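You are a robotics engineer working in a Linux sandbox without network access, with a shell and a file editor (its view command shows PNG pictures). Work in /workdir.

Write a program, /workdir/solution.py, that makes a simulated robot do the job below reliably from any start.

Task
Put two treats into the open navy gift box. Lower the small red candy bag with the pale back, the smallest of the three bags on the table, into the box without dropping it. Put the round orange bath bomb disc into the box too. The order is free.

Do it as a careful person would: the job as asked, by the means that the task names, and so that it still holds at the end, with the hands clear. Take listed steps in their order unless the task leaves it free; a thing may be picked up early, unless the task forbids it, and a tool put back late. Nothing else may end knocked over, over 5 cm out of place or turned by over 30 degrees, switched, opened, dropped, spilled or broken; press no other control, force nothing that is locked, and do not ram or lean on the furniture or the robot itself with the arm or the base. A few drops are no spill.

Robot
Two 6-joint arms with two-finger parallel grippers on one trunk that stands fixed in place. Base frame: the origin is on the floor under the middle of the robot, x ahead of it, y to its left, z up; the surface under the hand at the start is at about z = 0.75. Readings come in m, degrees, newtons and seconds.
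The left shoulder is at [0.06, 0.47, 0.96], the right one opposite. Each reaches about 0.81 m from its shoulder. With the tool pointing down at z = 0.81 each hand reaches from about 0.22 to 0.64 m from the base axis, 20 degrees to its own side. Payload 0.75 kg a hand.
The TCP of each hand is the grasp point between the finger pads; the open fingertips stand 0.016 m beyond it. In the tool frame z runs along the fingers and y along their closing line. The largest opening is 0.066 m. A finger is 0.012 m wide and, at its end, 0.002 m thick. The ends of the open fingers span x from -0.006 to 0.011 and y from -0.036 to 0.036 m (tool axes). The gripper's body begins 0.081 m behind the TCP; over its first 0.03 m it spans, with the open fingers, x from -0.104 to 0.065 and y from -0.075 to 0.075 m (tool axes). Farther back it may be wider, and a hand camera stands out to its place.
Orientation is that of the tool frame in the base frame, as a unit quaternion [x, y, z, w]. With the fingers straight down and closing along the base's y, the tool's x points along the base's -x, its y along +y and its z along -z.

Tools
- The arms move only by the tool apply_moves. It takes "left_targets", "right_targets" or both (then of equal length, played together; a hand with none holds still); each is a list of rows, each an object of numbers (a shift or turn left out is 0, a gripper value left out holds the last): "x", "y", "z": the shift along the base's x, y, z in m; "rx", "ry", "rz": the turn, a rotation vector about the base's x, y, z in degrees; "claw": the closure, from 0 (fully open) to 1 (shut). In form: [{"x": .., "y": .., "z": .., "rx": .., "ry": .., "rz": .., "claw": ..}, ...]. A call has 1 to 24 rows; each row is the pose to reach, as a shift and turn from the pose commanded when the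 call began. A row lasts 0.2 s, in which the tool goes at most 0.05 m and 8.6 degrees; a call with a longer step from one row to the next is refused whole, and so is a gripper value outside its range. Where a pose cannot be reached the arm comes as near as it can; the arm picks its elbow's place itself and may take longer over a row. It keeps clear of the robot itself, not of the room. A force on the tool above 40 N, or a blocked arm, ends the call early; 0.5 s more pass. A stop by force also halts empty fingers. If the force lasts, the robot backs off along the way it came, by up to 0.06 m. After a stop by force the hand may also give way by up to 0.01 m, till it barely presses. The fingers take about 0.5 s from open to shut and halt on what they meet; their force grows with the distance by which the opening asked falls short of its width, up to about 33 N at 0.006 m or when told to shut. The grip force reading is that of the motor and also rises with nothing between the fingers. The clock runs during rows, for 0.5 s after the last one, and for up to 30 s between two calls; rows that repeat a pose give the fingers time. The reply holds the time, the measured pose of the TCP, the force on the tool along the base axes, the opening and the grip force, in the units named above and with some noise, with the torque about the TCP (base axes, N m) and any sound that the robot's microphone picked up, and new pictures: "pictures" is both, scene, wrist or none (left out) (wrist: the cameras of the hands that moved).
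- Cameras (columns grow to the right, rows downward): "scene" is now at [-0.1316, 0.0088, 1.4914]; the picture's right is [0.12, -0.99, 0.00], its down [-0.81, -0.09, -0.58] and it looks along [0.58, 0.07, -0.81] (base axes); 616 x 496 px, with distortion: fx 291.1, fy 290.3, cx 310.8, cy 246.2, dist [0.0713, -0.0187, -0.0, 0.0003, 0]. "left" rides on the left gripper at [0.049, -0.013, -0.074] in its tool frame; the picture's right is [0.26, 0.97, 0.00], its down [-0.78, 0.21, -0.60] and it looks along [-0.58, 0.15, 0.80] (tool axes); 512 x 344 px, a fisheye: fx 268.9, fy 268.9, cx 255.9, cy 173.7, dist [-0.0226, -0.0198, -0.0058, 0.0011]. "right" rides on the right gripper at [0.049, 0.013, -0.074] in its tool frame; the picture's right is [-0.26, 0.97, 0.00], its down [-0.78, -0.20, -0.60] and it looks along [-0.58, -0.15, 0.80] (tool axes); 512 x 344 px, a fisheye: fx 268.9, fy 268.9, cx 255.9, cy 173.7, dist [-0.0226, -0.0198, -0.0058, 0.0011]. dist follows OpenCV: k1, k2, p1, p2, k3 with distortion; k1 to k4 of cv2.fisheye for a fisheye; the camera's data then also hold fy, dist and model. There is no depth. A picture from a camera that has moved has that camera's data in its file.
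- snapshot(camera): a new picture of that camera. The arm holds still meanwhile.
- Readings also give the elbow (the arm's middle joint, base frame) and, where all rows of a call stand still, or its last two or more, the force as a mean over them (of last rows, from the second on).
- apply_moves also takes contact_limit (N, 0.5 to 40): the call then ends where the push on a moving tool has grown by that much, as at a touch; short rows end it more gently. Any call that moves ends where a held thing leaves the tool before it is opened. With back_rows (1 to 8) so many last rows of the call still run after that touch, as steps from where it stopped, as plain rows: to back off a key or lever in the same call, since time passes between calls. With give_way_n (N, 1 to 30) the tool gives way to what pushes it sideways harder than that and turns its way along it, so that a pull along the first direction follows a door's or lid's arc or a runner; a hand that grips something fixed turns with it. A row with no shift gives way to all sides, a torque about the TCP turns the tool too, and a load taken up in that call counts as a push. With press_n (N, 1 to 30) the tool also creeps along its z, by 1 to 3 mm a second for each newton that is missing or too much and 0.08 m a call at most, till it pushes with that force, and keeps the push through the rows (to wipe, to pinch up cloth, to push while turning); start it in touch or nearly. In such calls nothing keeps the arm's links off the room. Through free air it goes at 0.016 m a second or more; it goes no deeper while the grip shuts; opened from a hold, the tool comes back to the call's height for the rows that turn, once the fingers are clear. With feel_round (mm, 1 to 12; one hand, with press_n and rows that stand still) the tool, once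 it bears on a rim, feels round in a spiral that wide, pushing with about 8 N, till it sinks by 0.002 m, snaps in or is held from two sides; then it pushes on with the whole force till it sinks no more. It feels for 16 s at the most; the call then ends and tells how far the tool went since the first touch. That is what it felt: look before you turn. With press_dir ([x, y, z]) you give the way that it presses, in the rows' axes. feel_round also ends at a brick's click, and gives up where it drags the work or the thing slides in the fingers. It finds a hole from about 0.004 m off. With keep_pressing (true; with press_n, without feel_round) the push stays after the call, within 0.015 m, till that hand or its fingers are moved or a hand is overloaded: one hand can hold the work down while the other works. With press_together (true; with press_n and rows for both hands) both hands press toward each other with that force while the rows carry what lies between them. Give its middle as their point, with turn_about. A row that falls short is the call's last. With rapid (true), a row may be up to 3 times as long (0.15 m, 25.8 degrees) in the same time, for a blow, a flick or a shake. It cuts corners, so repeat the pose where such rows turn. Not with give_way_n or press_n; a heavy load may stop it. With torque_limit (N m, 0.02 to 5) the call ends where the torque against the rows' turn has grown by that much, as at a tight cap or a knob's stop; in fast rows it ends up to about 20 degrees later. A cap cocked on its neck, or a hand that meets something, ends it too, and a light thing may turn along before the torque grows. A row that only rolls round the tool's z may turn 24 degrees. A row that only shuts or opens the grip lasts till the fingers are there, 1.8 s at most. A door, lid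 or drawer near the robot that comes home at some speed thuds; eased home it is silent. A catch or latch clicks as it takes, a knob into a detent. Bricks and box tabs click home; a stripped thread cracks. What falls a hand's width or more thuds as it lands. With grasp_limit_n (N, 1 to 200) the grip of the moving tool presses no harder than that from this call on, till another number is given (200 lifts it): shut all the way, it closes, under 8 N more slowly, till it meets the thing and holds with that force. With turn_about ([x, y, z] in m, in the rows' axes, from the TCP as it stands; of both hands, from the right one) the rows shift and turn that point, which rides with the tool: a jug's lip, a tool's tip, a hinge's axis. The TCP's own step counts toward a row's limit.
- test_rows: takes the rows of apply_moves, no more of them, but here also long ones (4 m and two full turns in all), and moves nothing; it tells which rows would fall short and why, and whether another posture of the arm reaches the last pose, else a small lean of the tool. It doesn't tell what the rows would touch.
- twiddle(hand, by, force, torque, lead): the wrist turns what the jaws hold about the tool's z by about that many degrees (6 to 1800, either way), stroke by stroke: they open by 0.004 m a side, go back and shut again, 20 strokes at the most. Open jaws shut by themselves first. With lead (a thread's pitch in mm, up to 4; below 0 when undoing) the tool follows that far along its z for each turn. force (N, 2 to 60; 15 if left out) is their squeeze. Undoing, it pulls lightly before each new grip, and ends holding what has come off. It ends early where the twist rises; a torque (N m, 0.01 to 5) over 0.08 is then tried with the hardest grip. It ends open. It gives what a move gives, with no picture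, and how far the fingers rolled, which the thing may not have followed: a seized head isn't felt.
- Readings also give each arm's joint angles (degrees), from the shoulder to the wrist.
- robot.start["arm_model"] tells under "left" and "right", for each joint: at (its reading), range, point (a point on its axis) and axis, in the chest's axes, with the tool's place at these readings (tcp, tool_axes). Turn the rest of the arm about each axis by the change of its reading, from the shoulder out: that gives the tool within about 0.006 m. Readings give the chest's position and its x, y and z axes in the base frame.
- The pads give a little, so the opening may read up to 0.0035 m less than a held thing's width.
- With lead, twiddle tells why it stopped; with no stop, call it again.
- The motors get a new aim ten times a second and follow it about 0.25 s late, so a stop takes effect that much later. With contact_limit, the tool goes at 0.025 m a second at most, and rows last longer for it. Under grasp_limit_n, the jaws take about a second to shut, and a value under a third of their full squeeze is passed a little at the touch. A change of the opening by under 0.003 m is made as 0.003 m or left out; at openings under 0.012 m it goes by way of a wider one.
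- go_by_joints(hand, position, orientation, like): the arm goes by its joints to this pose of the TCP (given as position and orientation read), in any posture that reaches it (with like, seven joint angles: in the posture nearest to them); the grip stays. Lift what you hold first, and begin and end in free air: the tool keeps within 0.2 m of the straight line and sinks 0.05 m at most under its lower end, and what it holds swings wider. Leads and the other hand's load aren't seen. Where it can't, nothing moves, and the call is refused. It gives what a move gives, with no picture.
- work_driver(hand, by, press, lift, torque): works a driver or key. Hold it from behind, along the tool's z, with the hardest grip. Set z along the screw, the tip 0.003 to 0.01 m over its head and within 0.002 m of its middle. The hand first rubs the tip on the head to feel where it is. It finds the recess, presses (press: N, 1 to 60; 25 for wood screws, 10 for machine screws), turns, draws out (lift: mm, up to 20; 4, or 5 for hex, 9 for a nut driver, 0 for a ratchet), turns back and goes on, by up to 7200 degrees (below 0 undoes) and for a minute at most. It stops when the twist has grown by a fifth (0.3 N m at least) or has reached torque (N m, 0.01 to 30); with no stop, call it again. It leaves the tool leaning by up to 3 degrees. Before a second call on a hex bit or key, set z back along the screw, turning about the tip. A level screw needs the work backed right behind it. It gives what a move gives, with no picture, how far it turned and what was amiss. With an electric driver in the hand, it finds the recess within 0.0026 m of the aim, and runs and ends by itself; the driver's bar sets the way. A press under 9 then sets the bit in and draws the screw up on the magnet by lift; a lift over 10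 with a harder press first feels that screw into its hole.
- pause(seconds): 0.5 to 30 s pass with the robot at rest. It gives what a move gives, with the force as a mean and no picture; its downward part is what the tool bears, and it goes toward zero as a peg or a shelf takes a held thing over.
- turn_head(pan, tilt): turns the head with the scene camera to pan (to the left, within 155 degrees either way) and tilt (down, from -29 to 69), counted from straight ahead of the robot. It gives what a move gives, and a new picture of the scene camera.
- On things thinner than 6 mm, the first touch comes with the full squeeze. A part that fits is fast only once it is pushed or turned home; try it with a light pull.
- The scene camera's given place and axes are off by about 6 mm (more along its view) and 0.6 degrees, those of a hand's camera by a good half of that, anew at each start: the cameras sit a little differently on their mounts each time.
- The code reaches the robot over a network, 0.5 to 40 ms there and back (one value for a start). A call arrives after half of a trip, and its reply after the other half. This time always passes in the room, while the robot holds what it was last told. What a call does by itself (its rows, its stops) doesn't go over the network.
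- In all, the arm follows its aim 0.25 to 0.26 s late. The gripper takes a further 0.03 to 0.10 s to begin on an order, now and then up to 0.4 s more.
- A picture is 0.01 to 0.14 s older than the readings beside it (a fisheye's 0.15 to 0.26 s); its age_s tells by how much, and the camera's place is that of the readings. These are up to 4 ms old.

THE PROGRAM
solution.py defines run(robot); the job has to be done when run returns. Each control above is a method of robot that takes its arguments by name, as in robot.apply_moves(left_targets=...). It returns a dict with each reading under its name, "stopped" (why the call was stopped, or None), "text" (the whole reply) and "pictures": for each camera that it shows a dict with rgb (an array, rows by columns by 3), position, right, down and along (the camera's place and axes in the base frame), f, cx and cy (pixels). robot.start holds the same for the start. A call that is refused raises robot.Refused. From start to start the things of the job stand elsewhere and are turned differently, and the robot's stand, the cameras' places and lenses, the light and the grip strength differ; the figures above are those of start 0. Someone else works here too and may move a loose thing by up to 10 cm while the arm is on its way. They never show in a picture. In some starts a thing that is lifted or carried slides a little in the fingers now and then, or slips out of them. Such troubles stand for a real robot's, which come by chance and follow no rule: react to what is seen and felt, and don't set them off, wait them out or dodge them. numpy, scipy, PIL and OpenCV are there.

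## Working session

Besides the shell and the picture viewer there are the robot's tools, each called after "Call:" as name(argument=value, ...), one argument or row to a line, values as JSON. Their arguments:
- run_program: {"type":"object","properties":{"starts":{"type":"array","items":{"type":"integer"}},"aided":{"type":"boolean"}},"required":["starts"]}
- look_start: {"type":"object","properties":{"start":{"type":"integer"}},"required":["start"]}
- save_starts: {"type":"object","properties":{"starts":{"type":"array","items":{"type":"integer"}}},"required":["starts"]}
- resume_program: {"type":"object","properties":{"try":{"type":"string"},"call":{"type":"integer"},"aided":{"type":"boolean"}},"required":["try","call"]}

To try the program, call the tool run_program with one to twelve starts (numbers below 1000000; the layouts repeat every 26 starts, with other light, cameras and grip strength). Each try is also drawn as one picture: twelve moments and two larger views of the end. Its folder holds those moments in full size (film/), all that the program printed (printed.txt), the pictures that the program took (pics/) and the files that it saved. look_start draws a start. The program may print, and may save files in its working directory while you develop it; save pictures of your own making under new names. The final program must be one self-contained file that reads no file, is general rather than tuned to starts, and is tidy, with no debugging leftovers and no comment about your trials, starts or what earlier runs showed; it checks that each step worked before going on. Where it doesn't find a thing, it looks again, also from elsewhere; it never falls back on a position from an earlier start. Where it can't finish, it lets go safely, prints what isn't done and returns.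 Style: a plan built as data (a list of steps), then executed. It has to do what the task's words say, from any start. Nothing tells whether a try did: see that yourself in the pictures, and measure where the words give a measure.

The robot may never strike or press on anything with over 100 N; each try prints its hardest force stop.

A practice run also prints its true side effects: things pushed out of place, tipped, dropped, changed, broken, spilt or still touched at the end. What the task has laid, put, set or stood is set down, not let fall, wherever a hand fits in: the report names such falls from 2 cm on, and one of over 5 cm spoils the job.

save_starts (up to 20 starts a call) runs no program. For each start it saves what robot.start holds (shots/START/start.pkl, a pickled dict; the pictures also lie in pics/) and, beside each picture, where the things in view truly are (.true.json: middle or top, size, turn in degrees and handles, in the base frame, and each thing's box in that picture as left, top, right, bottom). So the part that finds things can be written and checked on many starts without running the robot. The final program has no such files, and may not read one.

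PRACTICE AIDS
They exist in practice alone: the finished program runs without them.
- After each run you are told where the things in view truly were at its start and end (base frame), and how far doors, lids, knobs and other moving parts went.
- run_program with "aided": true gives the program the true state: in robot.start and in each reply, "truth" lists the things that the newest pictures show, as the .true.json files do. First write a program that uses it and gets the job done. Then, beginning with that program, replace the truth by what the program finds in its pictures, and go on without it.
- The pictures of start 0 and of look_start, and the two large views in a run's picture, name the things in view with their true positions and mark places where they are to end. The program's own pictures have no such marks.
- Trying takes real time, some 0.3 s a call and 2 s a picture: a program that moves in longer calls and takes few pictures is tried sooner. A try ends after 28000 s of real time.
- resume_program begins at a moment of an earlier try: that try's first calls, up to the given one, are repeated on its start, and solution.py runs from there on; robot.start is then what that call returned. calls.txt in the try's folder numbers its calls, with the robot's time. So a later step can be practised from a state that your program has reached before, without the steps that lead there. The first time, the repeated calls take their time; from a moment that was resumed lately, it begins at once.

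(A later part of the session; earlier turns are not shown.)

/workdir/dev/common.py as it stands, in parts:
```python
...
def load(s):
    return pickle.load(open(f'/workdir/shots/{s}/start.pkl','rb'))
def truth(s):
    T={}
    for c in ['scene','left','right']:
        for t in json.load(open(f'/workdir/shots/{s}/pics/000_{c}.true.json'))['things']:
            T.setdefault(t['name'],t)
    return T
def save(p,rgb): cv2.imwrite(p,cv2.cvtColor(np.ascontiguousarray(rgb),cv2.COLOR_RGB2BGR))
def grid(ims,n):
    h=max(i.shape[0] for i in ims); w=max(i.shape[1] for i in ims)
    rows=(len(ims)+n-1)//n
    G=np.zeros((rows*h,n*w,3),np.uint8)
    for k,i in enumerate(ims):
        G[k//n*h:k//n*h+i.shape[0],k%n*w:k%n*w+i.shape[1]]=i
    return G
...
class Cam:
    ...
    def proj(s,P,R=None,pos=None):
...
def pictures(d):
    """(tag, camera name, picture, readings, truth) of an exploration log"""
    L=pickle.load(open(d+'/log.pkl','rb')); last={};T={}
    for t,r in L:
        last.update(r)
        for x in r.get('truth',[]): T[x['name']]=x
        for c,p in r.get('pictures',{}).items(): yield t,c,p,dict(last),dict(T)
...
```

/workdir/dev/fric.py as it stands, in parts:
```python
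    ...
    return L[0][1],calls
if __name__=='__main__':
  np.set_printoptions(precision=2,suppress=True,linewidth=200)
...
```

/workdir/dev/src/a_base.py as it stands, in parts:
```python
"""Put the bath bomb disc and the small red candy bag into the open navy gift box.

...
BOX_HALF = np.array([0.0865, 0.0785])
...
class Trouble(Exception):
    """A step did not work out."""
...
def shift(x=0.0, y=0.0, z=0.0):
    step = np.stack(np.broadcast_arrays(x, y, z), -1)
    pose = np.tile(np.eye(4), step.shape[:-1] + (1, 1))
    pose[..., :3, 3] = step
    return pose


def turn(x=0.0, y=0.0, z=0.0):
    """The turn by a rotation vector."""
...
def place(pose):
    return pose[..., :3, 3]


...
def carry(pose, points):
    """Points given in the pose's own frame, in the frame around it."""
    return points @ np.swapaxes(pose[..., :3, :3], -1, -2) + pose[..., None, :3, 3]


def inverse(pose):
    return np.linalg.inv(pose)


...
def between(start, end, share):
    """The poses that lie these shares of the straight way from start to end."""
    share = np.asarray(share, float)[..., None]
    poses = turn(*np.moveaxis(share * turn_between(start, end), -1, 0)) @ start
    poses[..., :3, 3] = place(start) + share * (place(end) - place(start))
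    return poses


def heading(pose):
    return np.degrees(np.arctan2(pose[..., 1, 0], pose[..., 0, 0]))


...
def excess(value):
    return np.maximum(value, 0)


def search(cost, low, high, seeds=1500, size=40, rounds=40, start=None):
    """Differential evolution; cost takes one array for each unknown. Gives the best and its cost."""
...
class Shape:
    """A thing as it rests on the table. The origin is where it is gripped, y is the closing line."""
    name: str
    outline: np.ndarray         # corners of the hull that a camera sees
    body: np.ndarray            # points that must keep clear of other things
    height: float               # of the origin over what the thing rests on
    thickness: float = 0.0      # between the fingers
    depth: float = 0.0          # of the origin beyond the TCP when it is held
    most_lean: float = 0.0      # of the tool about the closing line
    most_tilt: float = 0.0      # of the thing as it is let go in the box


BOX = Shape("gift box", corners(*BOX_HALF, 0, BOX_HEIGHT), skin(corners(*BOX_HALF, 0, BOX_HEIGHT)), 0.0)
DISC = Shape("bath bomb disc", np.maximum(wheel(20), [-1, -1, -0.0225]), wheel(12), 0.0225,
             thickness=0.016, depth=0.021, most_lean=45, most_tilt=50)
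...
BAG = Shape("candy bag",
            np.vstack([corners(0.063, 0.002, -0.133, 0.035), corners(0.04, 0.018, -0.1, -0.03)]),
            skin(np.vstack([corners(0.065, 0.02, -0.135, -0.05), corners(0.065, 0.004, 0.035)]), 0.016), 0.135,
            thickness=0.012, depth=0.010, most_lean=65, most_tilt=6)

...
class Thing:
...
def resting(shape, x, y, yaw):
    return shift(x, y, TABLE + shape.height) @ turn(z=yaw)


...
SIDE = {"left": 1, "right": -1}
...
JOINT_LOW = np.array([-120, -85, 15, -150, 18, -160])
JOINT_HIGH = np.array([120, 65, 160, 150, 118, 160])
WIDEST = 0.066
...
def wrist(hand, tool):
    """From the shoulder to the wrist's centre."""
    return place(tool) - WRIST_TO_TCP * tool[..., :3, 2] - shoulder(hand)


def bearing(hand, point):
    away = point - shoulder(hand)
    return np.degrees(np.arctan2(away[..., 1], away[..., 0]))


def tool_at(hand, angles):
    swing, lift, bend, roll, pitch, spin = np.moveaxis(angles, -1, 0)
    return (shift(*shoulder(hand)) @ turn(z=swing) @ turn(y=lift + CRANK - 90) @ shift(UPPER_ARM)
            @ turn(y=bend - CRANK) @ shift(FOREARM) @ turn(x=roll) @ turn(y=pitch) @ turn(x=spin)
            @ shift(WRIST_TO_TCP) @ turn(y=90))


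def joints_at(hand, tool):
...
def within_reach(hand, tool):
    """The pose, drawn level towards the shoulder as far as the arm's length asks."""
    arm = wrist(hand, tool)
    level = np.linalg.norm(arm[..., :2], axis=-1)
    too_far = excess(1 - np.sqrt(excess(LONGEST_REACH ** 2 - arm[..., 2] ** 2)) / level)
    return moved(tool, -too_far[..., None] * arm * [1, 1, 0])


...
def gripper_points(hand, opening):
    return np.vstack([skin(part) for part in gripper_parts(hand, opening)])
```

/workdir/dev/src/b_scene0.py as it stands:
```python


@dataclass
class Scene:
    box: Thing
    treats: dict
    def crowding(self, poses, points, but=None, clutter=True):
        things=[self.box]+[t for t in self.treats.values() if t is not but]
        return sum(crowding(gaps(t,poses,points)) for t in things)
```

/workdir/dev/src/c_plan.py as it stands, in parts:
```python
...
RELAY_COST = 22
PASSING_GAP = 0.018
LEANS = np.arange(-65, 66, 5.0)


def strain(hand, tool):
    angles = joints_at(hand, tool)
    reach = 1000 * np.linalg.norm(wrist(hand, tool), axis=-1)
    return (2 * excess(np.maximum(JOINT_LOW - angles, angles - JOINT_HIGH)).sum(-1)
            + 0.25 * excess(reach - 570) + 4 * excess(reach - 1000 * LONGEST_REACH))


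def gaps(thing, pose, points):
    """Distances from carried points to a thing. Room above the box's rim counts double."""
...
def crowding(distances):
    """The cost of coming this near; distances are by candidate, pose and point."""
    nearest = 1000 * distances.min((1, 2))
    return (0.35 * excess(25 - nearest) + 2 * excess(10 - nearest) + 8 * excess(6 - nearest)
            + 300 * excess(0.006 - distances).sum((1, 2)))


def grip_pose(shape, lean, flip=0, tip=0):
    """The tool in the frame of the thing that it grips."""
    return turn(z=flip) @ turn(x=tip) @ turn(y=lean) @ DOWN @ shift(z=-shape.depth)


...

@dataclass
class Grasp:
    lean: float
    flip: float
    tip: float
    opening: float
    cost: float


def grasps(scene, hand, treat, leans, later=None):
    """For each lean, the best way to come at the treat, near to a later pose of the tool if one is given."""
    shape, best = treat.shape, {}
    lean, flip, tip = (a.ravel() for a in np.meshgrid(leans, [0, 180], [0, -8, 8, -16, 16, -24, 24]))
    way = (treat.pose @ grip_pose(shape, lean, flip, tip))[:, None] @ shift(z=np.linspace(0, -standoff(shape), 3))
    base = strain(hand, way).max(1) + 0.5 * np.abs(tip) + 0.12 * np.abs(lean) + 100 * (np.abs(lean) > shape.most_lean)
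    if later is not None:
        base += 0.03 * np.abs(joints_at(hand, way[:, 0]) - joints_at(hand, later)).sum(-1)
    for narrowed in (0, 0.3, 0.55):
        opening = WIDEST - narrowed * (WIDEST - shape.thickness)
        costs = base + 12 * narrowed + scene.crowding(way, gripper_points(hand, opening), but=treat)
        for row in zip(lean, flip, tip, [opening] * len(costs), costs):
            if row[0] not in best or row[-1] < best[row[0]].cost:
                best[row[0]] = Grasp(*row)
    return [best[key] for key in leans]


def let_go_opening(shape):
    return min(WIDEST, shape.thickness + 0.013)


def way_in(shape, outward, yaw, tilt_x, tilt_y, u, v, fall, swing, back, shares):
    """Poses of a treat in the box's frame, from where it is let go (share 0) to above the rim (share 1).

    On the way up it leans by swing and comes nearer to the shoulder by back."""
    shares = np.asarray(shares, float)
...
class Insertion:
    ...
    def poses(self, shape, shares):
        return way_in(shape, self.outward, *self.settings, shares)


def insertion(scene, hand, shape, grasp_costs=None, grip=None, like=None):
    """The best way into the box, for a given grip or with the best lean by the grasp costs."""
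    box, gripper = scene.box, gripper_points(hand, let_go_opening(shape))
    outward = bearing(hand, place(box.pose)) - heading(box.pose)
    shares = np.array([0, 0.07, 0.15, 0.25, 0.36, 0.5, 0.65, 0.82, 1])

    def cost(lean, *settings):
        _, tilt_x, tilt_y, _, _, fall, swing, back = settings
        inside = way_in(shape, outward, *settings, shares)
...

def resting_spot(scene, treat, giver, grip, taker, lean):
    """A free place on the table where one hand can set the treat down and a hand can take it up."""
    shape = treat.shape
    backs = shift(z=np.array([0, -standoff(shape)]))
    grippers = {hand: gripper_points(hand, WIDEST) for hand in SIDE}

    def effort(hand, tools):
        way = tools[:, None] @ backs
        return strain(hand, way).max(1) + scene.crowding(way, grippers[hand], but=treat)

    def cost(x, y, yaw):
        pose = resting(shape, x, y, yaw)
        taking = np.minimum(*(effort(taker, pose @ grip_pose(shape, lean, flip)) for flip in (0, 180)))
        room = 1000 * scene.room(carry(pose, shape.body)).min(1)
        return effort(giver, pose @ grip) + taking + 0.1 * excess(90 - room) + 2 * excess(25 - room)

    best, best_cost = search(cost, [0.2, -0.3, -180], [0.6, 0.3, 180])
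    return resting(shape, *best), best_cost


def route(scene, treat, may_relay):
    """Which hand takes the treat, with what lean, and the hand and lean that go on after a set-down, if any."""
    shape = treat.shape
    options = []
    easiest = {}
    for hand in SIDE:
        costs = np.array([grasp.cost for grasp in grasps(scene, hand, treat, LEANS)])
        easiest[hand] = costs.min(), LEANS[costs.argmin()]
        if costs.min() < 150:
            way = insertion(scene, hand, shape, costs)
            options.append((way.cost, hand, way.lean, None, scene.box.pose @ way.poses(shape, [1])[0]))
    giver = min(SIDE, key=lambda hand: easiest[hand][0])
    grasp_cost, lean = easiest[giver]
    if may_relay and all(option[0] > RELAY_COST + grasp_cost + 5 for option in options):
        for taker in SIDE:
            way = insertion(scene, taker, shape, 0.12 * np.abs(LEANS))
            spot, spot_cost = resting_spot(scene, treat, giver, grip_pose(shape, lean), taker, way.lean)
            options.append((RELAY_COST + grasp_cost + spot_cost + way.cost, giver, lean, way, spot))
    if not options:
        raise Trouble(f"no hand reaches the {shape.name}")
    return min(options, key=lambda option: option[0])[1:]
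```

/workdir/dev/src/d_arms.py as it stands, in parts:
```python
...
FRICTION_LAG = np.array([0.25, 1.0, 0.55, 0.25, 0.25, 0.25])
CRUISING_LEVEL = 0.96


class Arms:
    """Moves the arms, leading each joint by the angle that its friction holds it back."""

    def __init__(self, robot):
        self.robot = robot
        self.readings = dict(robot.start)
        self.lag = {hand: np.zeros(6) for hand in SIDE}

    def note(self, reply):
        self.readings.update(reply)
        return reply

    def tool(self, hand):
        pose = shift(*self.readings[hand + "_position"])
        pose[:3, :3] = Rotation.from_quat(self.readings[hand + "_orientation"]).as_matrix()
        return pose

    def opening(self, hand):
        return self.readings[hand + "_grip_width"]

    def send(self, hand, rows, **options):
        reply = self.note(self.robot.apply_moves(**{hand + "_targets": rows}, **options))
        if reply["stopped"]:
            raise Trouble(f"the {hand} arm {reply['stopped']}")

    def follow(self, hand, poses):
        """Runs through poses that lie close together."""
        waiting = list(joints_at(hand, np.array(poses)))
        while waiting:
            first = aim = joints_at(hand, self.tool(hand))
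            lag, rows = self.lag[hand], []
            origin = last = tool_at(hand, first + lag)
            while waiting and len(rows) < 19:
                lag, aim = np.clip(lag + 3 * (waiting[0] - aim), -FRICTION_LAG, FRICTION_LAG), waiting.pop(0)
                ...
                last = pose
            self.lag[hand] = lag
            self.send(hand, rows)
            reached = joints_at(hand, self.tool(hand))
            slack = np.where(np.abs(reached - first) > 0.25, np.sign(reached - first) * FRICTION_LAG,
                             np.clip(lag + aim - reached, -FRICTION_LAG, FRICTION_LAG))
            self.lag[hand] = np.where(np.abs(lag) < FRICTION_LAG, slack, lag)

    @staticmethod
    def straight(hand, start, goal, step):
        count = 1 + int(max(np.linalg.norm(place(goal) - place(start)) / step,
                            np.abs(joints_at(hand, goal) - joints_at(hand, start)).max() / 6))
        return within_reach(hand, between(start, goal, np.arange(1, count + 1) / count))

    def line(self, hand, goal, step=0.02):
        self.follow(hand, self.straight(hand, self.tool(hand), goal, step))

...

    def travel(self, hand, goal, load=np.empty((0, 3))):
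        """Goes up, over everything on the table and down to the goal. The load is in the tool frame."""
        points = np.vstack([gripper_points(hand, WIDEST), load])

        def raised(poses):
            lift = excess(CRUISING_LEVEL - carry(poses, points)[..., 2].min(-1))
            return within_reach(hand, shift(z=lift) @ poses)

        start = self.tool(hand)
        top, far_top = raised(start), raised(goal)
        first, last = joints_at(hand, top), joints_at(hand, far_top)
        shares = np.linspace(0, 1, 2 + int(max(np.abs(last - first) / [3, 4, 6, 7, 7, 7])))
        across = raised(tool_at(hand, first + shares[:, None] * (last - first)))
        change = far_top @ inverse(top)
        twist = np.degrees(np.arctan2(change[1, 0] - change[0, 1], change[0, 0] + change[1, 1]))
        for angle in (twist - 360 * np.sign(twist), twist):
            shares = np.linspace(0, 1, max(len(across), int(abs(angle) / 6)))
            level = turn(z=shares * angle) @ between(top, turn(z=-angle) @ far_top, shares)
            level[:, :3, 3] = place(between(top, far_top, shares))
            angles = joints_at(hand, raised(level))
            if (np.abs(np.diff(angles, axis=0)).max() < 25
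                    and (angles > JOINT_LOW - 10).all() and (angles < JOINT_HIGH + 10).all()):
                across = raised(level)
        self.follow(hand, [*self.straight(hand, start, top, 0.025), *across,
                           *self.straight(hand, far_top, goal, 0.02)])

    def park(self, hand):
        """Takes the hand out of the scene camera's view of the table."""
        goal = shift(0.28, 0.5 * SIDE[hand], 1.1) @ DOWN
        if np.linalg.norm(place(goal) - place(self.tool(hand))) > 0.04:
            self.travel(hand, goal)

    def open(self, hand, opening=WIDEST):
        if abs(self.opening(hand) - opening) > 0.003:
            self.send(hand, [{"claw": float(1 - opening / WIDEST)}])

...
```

```bash
cd /workdir/dev/src; python3 - <<'EOF'
p='d_arms.py'; s=open(p).read()
a=s.index("    @staticmethod"); b=s.index("    def line(")
s=s[:a]+s[b:]
s=s.replace("self.follow(hand, self.straight(","self.follow(hand, straight(")
a=s.index("    def travel("); b=s.index("    def park(")
s=s[:a]+'''    def travel(self, hand, goal, load=NO_LOAD):
        self.follow(hand, way_over(hand, self.tool(hand), goal, load)[0])

'''+s[b:]
s=s.replace("CRUISING_LEVEL = 0.96\n","")
open(p,'w').write(s)

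p='c_plan.py'; s=open(p).read()
s=s.replace("LEANS = np.arange(-65, 66, 5.0)\n",'''CRUISING_LEVEL = 0.96
LEANS = np.arange(-65, 66, 5.0)
NO_LOAD = np.empty((0, 3))


def straight(hand, start, goal, step):
    count = 1 + int(max(np.linalg.norm(place(goal) - place(start)) / step,
                        np.abs(joints_at(hand, goal) - joints_at(hand, start)).max() / 6))
    return within_reach(hand, between(start, goal, np.arange(1, count + 1) / count))


def way_over(hand, start, goal, load):
    """Poses that lead up, over everything on the table and down to the goal, and whether the load stays level.

    The load is given as points in the tool frame."""
    points = np.vstack([gripper_points(hand, WIDEST), load])

    def raised(poses):
        return within_reach(hand, shift(z=excess(CRUISING_LEVEL - carry(poses, points)[..., 2].min(-1))) @ poses)

    top, far_top = raised(start), raised(goal)
    up, down = straight(hand, start, top, 0.025), straight(hand, far_top, goal, 0.02)
    first, last = joints_at(hand, top), joints_at(hand, far_top)
    count = 2 + int(max(np.abs(last - first) / [3, 4, 6, 7, 7, 7]))
    change = far_top @ inverse(top)
    twist = np.degrees(np.arctan2(change[1, 0] - change[0, 1], change[0, 0] + change[1, 1]))
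    for angle in (twist, twist - 360 * np.sign(twist)):
        shares = np.linspace(0, 1, max(count, int(abs(angle) / 6)))
        level = turn(z=shares * angle) @ between(top, turn(z=-angle) @ far_top, shares)
        level[:, :3, 3] = place(between(top, far_top, shares))
        way = np.concatenate([up, raised(level), down])
        angles = joints_at(hand, way)
        if np.abs(np.diff(angles, axis=0)).max() < 40 and np.all((JOINT_LOW - 10 < angles) & (angles < JOINT_HIGH + 10)):
            return way, True
    return np.concatenate([up, raised(tool_at(hand, np.linspace(first, last, count))), down]), False
''')
a=s.index("def insertion("); b=s.index("def resting_spot(")
s=s[:a]+'''def insertions(scene, hand, shape, grasp_costs=None, grip=None, like=None):
    """Good ways into the box, the best first: for a given grip, or each with its best lean by the grasp costs."""
    box, gripper = scene.box, gripper_points(hand, let_go_opening(shape))
    treat = scene.treats.get(shape.name)
    outward = bearing(hand, place(box.pose)) - heading(box.pose)
    shares = np.array([0, 0.07, 0.15, 0.25, 0.36, 0.5, 0.65, 0.82, 1])

    def cost(lean, *settings):
        _, tilt_x, tilt_y, _, _, fall, swing, back = settings
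        inside = way_in(shape, outward, *settings, shares)
        way = box.pose @ inside
        tools = way @ (grip_pose(shape, lean)[:, None] if grip is None else grip)
        total = 1000 * (fall + 2 * excess(fall - 0.014)) + strain(hand, tools[:, ::4]).max(1)
        total += scene.crowding(tools, gripper, but=treat) + crowding(gaps(box, way, shape.body) - shape.sway)
        total += sum(0.6 * crowding(gaps(other, way, shape.body)) for other in scene.others(treat))
        total += 2000 * excess(np.abs(carry(inside[:, 0], shape.body)[..., :2]) - BOX_HALF).max((1, 2))
        total += (3 * np.hypot(tilt_x, tilt_y) + 6 * np.abs(swing)) / max(shape.most_tilt, 15) + 30 * np.abs(back)
        if shape is not BAG:
            across = carry(inside[:, 0], shape.body)[..., 1]
            total += 300 * excess(0.012 - np.maximum(across.min(1), -across.max(1)))
        return total if grasp_costs is None else total + np.interp(lean, LEANS, grasp_costs)

    lean, tilt = shape.most_lean * (grip is None), shape.most_tilt
    yaws, spread, along, fall, back = ((0, 180), 35, 0.02, 0, 0.03) if shape is BAG else ((0, 90, 180, 270), 60, 0.06, 0.06, 0.08)
    found = []
    for yaw in yaws if like is None else [like.yaw]:
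        best, best_cost = search(cost, [-lean, yaw - spread, -tilt, -tilt, -along, -0.055, 0, -5, -0.01],
                                 [lean, yaw + spread, tilt, tilt, along, 0.055, fall, 22, back],
                                 seeds=800, rounds=100, start=None if like is None else np.r_[0, like.settings])
        found.append(Insertion(hand, 5 * round(best[0] / 5), yaw, outward, best[1:], best_cost))
    return sorted(found, key=lambda way: way.cost)


'''+s[b:]
s=s.replace("    lean: float\n    outward: float","    lean: float\n    yaw: float\n    outward: float")
a=s.index("def route(")
s=s[:a]+'''@dataclass
class Route:
    """One hand's part: take the treat and either put it in, or set it down for the way that follows."""
    hand: str
    grasp: Grasp
    way: Insertion
    direct: bool
    cost: float


def best_route(scene, treat, may_set_down):
    shape, routes, easiest = treat.shape, [], {}
    for hand in SIDE:
        options = grasps(scene, hand, treat, LEANS)
        easiest[hand] = min(options, key=lambda grasp: grasp.cost)
        if easiest[hand].cost > 150:
            continue
        for way in insertions(scene, hand, shape, [grasp.cost for grasp in options]):
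            grip = grip_pose(shape, way.lean)
            entry = scene.box.pose @ way.poses(shape, [1])[0] @ grip
            grasp, = grasps(scene, hand, treat, [way.lean], later=entry)
            _, level = way_over(hand, treat.pose @ grasp.pose(shape), entry, carry(inverse(grip), shape.body))
            routes.append(Route(hand, grasp, way, True, way.cost + (0 if level else 60 * (shape is BAG))))
    if not routes:
        raise Trouble(f"no hand reaches the {shape.name}")
    giver = min(SIDE, key=lambda hand: easiest[hand].cost)
    grasp = easiest[giver]
    if may_set_down and min(route.cost for route in routes) > RELAY_COST + grasp.cost + 5:
        for taker in SIDE:
            way = insertions(scene, taker, shape, 0.12 * np.abs(LEANS))[0]
            _, spot_cost = resting_spot(scene, treat, giver, grip_pose(shape, grasp.lean), way)
            routes.append(Route(giver, grasp, way, False, RELAY_COST + grasp.cost + spot_cost + way.cost))
    return min(routes, key=lambda route: route.cost)
'''
s=s.replace("def resting_spot(scene, treat, giver, grip, taker, lean):","def resting_spot(scene, treat, giver, grip, way_on):").replace("effort(taker, pose @ grip_pose(shape, lean, flip))","effort(way_on.hand, pose @ grip_pose(shape, way_on.lean, flip))")
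s=s.replace('''    opening: float
    cost: float
''','''    opening: float
    cost: float

    def pose(self, shape):
        return grip_pose(shape, self.lean, self.flip, self.tip)
''')
open(p,'w').write(s)
p='a_base.py'; s=open(p).read()
s=s.replace("    most_tilt: float = 0.0      # of the thing as it is let go in the box\n","    most_tilt: float = 0.0      # of the thing as it is let go in the box\n    sway: float = 0.0           # how loosely its place in the fingers is known\n")
s=s.replace("most_lean=65, most_tilt=6)","most_lean=65, most_tilt=6, sway=0.006)")
open(p,'w').write(s)
p='b_scene0.py'; s=open(p).read()
s+='''    def others(self,treat): return [t for t in self.treats.values() if t is not treat]
    def room(self,P):
        b=np.abs(carry(inverse(self.box.pose),P)[...,:2])-BOX_HALF
        return np.minimum(np.minimum(P[...,0]-0.295,b.max(-1)),0.5-P[...,0])
'''
open(p,'w').write(s)
EOF
cd ..; cat > t_plan.py <<'EOF'
import sys,time
from common import truth
exec(''.join(open('src/'+f).read() for f in('a_base.py','b_scene0.py','c_plan.py')))
np.set_printoptions(precision=3,suppress=True,linewidth=200)
def scene_of(s):
    T=truth(s); mk=lambda sh,n:Thing(sh,resting(sh,*T[n]['centre'][:2],T[n]['yaw']))
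    return Scene(mk(BOX,'navy gift box'),{DISC.name:mk(DISC,'bath bomb disc'),BAG.name:mk(BAG,'candy bag')})
def report(sc,r,shape):
    ins=r.way
    way=sc.box.pose@ins.poses(shape,np.linspace(0,1,25)); tools=way@grip_pose(shape,ins.lean)
    g=gaps(sc.box,tools,gripper_points(ins.hand,let_go_opening(shape))).min(); g2=gaps(sc.box,way,shape.body).min()
    return f"{r.hand[0]}{'' if r.direct else '>'+ins.hand[0]} {r.cost:.0f}/{ins.cost:.0f} lean {ins.lean:.0f} tip {r.grasp.tip} set {ins.settings[:3].round()} {(ins.settings[3:6]*1000).round()} {ins.settings[6]:.0f} {ins.settings[7]*1000:.0f} gap {g*1000:.0f} {g2*1000:.0f} d {np.linalg.norm(wrist(ins.hand,tools),axis=-1).max():.3f}".replace('.  ',' ').replace('. ',' ').replace('  ',' ')
if __name__=='__main__':
  for s in map(int,sys.argv[1:]):
    sc=scene_of(s); t=time.time()
    r=best_route(sc,sc.treats[DISC.name],True); t1=time.time()-t; b=r.way; a=report(sc,r,DISC)
    sc.treats[DISC.name]=Thing(DISC,sc.box.pose@shift(*b.settings[3:5],.027)@turn(z=b.settings[0]))
    r=best_route(sc,sc.treats[BAG.name],True); print(s,f'{t1:.0f}s',a,'| BAG',report(sc,r,BAG),flush=True)
EOF
python3 t_plan.py 0 1 3 4 6 7 8 9 10 11 12 14 15 > /tmp/a.txt & python3 t_plan.py 16 17 18 19 20 21 22 23 24 25 > /tmp/b.txt; wait; cat /tmp/a.txt /tmp/b.txt
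```

```text
0 7s r>l 32/5 lean 0 tip 0 set [ 0 -10 3.] [ 28 -34 0.] 7 1 gap 15 27 d 0.570 | BAG l 8/8 lean 25 tip 0 set [ 0 -0 0.] [-0 36 0.] 0 0 gap 25 17 d 0.574
1 2s r 5/5 lean -5 tip 0 set [180 -9 -5.] [-29 -32 0.] 0 0 gap 15 29 d 0.570 | BAG l 7/7 lean 20 tip 0 set [ 0 -0 0.] [-0 37 0.] 0 0 gap 25 17 d 0.575
3 2s r 13/13 lean 0 tip 0 set [181 -13 -12.] [-16 -36 0.] 2 19 gap 10 25 d 0.594 | BAG l 8/8 lean 25 tip 0 set [-0 -0 0.] [-0 36 0.] 0 0 gap 25 17 d 0.570
4 7s r>l 34/4 lean 0 tip 0 set [ 0 -9 1.] [ 19 -32 0.] 0 0 gap 15 30 d 0.570 | BAG l 6/6 lean 15 tip 0 set [-0 -0 0.] [-0 37 0.] 0 0 gap 25 17 d 0.565
6 5s l 24/24 lean 25 tip 24 set [ 2 -9 -24.] [ 26 -34 0.] 0 -0 gap 15 29 d 0.499 | BAG l 5/5 lean 0 tip 0 set [ 0 -0 0.] [-0 24 0.] -0 0 gap 38 17 d 0.552
7 2s r 8/8 lean 15 tip 0 set [180 -12 9.] [-23 -36 0.] 5 5 gap 14 25 d 0.570 | BAG l 11/11 lean -50 tip 0 set [180 -0 -0.] [-0 30 0.] 0 -0 gap 25 17 d 0.571
8 4s r 5/5 lean 0 tip 0 set [180 -9 -1.] [-31 -32 0.] 4 0 gap 15 26 d 0.570 | BAG l 8/8 lean 25 tip 0 set [ 0 -0 0.] [-0 36 0.] 0 0 gap 25 17 d 0.575
9 4s r 10/10 lean 0 tip 0 set [181 -13 -10.] [-16 -36 0.] 11 6 gap 10 25 d 0.578 | BAG l 12/12 lean 60 tip 0 set [ 0 -0 0.] [-0 32 0.] -0 0 gap 24 17 d 0.565
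10 8s r>l 93/69 lean 0 tip 0 set [-0 -6 23.] [24 19 24.] 2 17 gap 3 26 d 0.590 | BAG l 16/16 lean 65 tip 0 set [ 0 -2 0.] [-0 19 0.] 0 0 gap 27 17 d 0.569
11 8s r>l 33/4 lean 0 tip 0 set [180 -9 1.] [ -0 -33 0.] 0 4 gap 15 30 d 0.570 | BAG l 11/11 lean -10 tip 0 set [180 -0 0.] [-0 37 0.] -0 0 gap 25 17 d 0.570
12 2s r 5/5 lean -5 tip 0 set [180 -9 -5.] [-32 -32 0.] 0 0 gap 15 25 d 0.569 | BAG l 7/7 lean 20 tip 0 set [-0 -0 0.] [-0 37 0.] 0 0 gap 25 17 d 0.576
14 3s r 4/4 lean 0 tip 0 set [180 -9 -0.] [-31 -32 0.] 2 3 gap 15 25 d 0.570 | BAG l 8/8 lean 25 tip 0 set [-0 0 0.] [-0 36 0.] 0 0 gap 25 17 d 0.566
15 5s r 21/21 lean -5 tip 0 set [168 3 -19.] [-16 25 7.] 7 -1 gap 8 36 d 0.590 | BAG l 9/9 lean 35 tip 0 set [ 0 -0 0.] [ -0 -35 0.] 0 0 gap 25 17 d 0.566
16 8s r>l 61/35 lean 10 tip -8 set [-0 -3 4.] [33 22 14.] 20 -2 gap 5 25 d 0.590 | BAG l 15/15 lean -50 tip 0 set [180 -5 0.] [ -1 -36 0.] 7 0 gap 30 16 d 0.573
17 7s r>l 36/4 lean 0 tip -8 set [ 0 -9 0.] [ 32 -32 0.] 0 0 gap 15 25 d 0.570 | BAG l 7/7 lean 15 tip 0 set [ 0 -0 0.] [-0 37 0.] 0 0 gap 25 17 d 0.572
18 10s r>l 66/44 lean 10 tip 0 set [-0 -4 5.] [32 22 16.] 6 1 gap 5 25 d 0.593 | BAG l 20/20 lean -50 tip 8 set [180 -6 0.] [ -1 -35 0.] 7 0 gap 29 16 d 0.575
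19 8s r 34/34 lean 5 tip 0 set [90 -6 -3.] [-29 26 14.] 7 -1 gap 9 23 d 0.595 | BAG l 15/15 lean 65 tip 0 set [ 0 -4 0.] [ -0 -37 0.] 0 0 gap 27 17 d 0.570
20 10s r>l 46/21 lean 10 tip 0 set [12 8 9.] [ 7 26 8.] 3 12 gap 9 30 d 0.593 | BAG l 12/12 lean 55 tip 0 set [ 5 -0 0.] [ -0 -33 0.] 0 0 gap 26 16 d 0.573
21 2s r 4/4 lean 0 tip 0 set [180 -9 -0.] [-18 -32 0.] 0 0 gap 15 31 d 0.548 | BAG l 9/9 lean -35 tip 0 set [180 0 0.] [-0 33 0.] 0 0 gap 25 17 d 0.567
22 5s l 28/28 lean -5 tip -24 set [ -0 -10 7.] [ 28 -34 0.] 0 0 gap 15 29 d 0.570 | BAG l 7/7 lean 20 tip 0 set [ 0 -0 0.] [-0 37 0.] 0 -0 gap 25 17 d 0.563
23 2s r 14/14 lean 25 tip 8 set [179 -11 19.] [-24 -36 0.] 0 18 gap 14 26 d 0.570 | BAG l 11/11 lean 50 tip 0 set [-0 -0 0.] [-0 33 0.] 0 0 gap 25 17 d 0.577
24 5s l 16/16 lean 0 tip 16 set [ 0 -10 3.] [ 28 -34 0.] 4 2 gap 15 28 d 0.570 | BAG l 8/8 lean 25 tip 0 set [ 0 0 -0.] [ 0 36 0.] -0 -0 gap 25 17 d 0.564
25 10s r>l 30/4 lean 0 tip 0 set [ 0 -10 3.] [ 28 -34 0.] 0 0 gap 15 28 d 0.570 | BAG l 7/7 lean 20 tip 0 set [ 0 -0 0.] [-0 37 0.] 0 0 gap 25 17 d 0.564
```

Call:
save_starts(
  starts=[1000,1001,1002,1003,1004,1005,1006,1007,1008,1009,1010,1011,1012,1013,1014,1015,1016,1017,1018,1019],
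)

```text
shots/1000: start.pkl, pics/000_scene.true.json, pics/000_right.true.json, pics/000_left.true.json
shots/1001: start.pkl, pics/000_scene.true.json, pics/000_right.true.json, pics/000_left.true.json
shots/1002: start.pkl, pics/000_scene.true.json, pics/000_right.true.json, pics/000_left.true.json
shots/1003: start.pkl, pics/000_scene.true.json, pics/000_right.true.json, pics/000_left.true.json
shots/1004: start.pkl, pics/000_scene.true.json, pics/000_right.true.json, pics/000_left.true.json
shots/1005: start.pkl, pics/000_scene.true.json, pics/000_right.true.json, pics/000_left.true.json
shots/1006: start.pkl, pics/000_scene.true.json, pics/000_right.true.json, pics/000_left.true.json
shots/1007: start.pkl, pics/000_scene.true.json, pics/000_right.true.json, pics/000_left.true.json
shots/1008: start.pkl, pics/000_scene.true.json, pics/000_right.true.json, pics/000_left.true.json
shots/1009: start.pkl, pics/000_scene.true.json, pics/000_right.true.json, pics/000_left.true.json
shots/1010: start.pkl, pics/000_scene.true.json, pics/000_right.true.json, pics/000_left.true.json
shots/1011: start.pkl, pics/000_scene.true.json, pics/000_right.true.json, pics/000_left.true.json
shots/1012: start.pkl, pics/000_scene.true.json, pics/000_right.true.json, pics/000_left.true.json
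shots/1013: start.pkl, pics/000_scene.true.json, pics/000_right.true.json, pics/000_left.true.json
shots/1014: start.pkl, pics/000_scene.true.json, pics/000_right.true.json, pics/000_left.true.json
shots/1015: start.pkl, pics/000_scene.true.json, pics/000_right.true.json, pics/000_left.true.json
shots/1016: start.pkl, pics/000_scene.true.json, pics/000_right.true.json, pics/000_left.true.json
shots/1017: start.pkl, pics/000_scene.true.json, pics/000_right.true.json, pics/000_left.true.json
shots/1018: start.pkl, pics/000_scene.true.json, pics/000_right.true.json, pics/000_left.true.json
shots/1019: start.pkl, pics/000_scene.true.json, pics/000_right.true.json, pics/000_left.true.json
```

Call:
save_starts(
  starts=[1020,1021,1022,1023,1024,1025,1026,1027,1028,1029,1030,1031,1032,1033,1034,1035,1036,1037,1038,1039],
)

```text
shots/1020: start.pkl, pics/000_scene.true.json, pics/000_right.true.json, pics/000_left.true.json
shots/1021: start.pkl, pics/000_scene.true.json, pics/000_right.true.json, pics/000_left.true.json
shots/1022: start.pkl, pics/000_scene.true.json, pics/000_right.true.json, pics/000_left.true.json
shots/1023: start.pkl, pics/000_scene.true.json, pics/000_right.true.json, pics/000_left.true.json
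shots/1024: start.pkl, pics/000_scene.true.json, pics/000_right.true.json, pics/000_left.true.json
shots/1025: start.pkl, pics/000_scene.true.json, pics/000_right.true.json, pics/000_left.true.json
shots/1026: start.pkl, pics/000_scene.true.json, pics/000_right.true.json, pics/000_left.true.json
shots/1027: start.pkl, pics/000_scene.true.json, pics/000_right.true.json, pics/000_left.true.json
shots/1028: start.pkl, pics/000_scene.true.json, pics/000_right.true.json, pics/000_left.true.json
shots/1029: start.pkl, pics/000_scene.true.json, pics/000_right.true.json, pics/000_left.true.json
shots/1030: start.pkl, pics/000_scene.true.json, pics/000_right.true.json, pics/000_left.true.json
shots/1031: start.pkl, pics/000_scene.true.json, pics/000_right.true.json, pics/000_left.true.json
shots/1032: start.pkl, pics/000_scene.true.json, pics/000_right.true.json, pics/000_left.true.json
shots/1033: start.pkl, pics/000_scene.true.json, pics/000_right.true.json, pics/000_left.true.json
shots/1034: start.pkl, pics/000_scene.true.json, pics/000_right.true.json, pics/000_left.true.json
shots/1035: start.pkl, pics/000_scene.true.json, pics/000_right.true.json, pics/000_left.true.json
shots/1036: start.pkl, pics/000_scene.true.json, pics/000_right.true.json, pics/000_left.true.json
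shots/1037: start.pkl, pics/000_scene.true.json, pics/000_right.true.json, pics/000_left.true.json
shots/1038: start.pkl, pics/000_scene.true.json, pics/000_right.true.json, pics/000_left.true.json
shots/1039: start.pkl, pics/000_scene.true.json, pics/000_right.true.json, pics/000_left.true.json
```

Call:
save_starts(
  starts=[1040,1041,1042,1043,1044,1045,1046,1047,1048,1049,1050,1051,1052,1053,1054,1055,1056,1057,1058,1059],
)

```text
shots/1040: start.pkl, pics/000_scene.true.json, pics/000_right.true.json, pics/000_left.true.json
shots/1041: start.pkl, pics/000_scene.true.json, pics/000_right.true.json, pics/000_left.true.json
shots/1042: start.pkl, pics/000_scene.true.json, pics/000_right.true.json, pics/000_left.true.json
shots/1043: start.pkl, pics/000_scene.true.json, pics/000_right.true.json, pics/000_left.true.json
shots/1044: start.pkl, pics/000_scene.true.json, pics/000_right.true.json, pics/000_left.true.json
shots/1045: start.pkl, pics/000_scene.true.json, pics/000_right.true.json, pics/000_left.true.json
shots/1046: start.pkl, pics/000_scene.true.json, pics/000_right.true.json, pics/000_left.true.json
shots/1047: start.pkl, pics/000_scene.true.json, pics/000_right.true.json, pics/000_left.true.json
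shots/1048: start.pkl, pics/000_scene.true.json, pics/000_right.true.json, pics/000_left.true.json
shots/1049: start.pkl, pics/000_scene.true.json, pics/000_right.true.json, pics/000_left.true.json
shots/1050: start.pkl, pics/000_scene.true.json, pics/000_right.true.json, pics/000_left.true.json
shots/1051: start.pkl, pics/000_scene.true.json, pics/000_right.true.json, pics/000_left.true.json
shots/1052: start.pkl, pics/000_scene.true.json, pics/000_right.true.json, pics/000_left.true.json
shots/1053: start.pkl, pics/000_scene.true.json, pics/000_right.true.json, pics/000_left.true.json
shots/1054: start.pkl, pics/000_scene.true.json, pics/000_right.true.json, pics/000_left.true.json
shots/1055: start.pkl, pics/000_scene.true.json, pics/000_right.true.json, pics/000_left.true.json
shots/1056: start.pkl, pics/000_scene.true.json, pics/000_right.true.json, pics/000_left.true.json
shots/1057: start.pkl, pics/000_scene.true.json, pics/000_right.true.json, pics/000_left.true.json
shots/1058: start.pkl, pics/000_scene.true.json, pics/000_right.true.json, pics/000_left.true.json
shots/1059: start.pkl, pics/000_scene.true.json, pics/000_right.true.json, pics/000_left.true.json
```

```bash
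cd /workdir/dev; cat >> common.py <<'EOF'
def scene_set():
    """(label, scene picture, readings, truth) of all saved starts and surveys"""
    for s in list(range(26))+list(range(1000,1060)):
        S=load(s); yield f's{s}',S['pictures']['scene'],S,truth(s)
    for d in sorted(glob.glob('/workdir/runs/005_*')+glob.glob('/workdir/runs/009_*')+glob.glob('/workdir/runs/010_*')):
        for k,(t,c,p,r,T) in enumerate(pictures(d)):
            if t=='survey': yield d[-12:].split('/')[-1].replace('_start','/')+f'/{k}',p,r,T
EOF
python3 - <<'EOF'
from common import *
ims=[]
for lab,p,r,T in scene_set():
    if 'bath bomb disc' not in T or lab[0]!='s': continue
    cam=Cam(p); q=cam.proj(np.array(T['bath bomb disc']['centre'])).round().astype(int)-20
    im=cv2.resize(p['rgb'][q[1]:q[1]+40,q[0]:q[0]+40],None,fx=3,fy=3,interpolation=cv2.INTER_CUBIC); cv2.putText(im,lab,(2,11),0,.4,(0,0,255),1); ims.append(im)
print(len(ims)); save('g0.png',grid(ims,12))
EOF
```

```text
86
```

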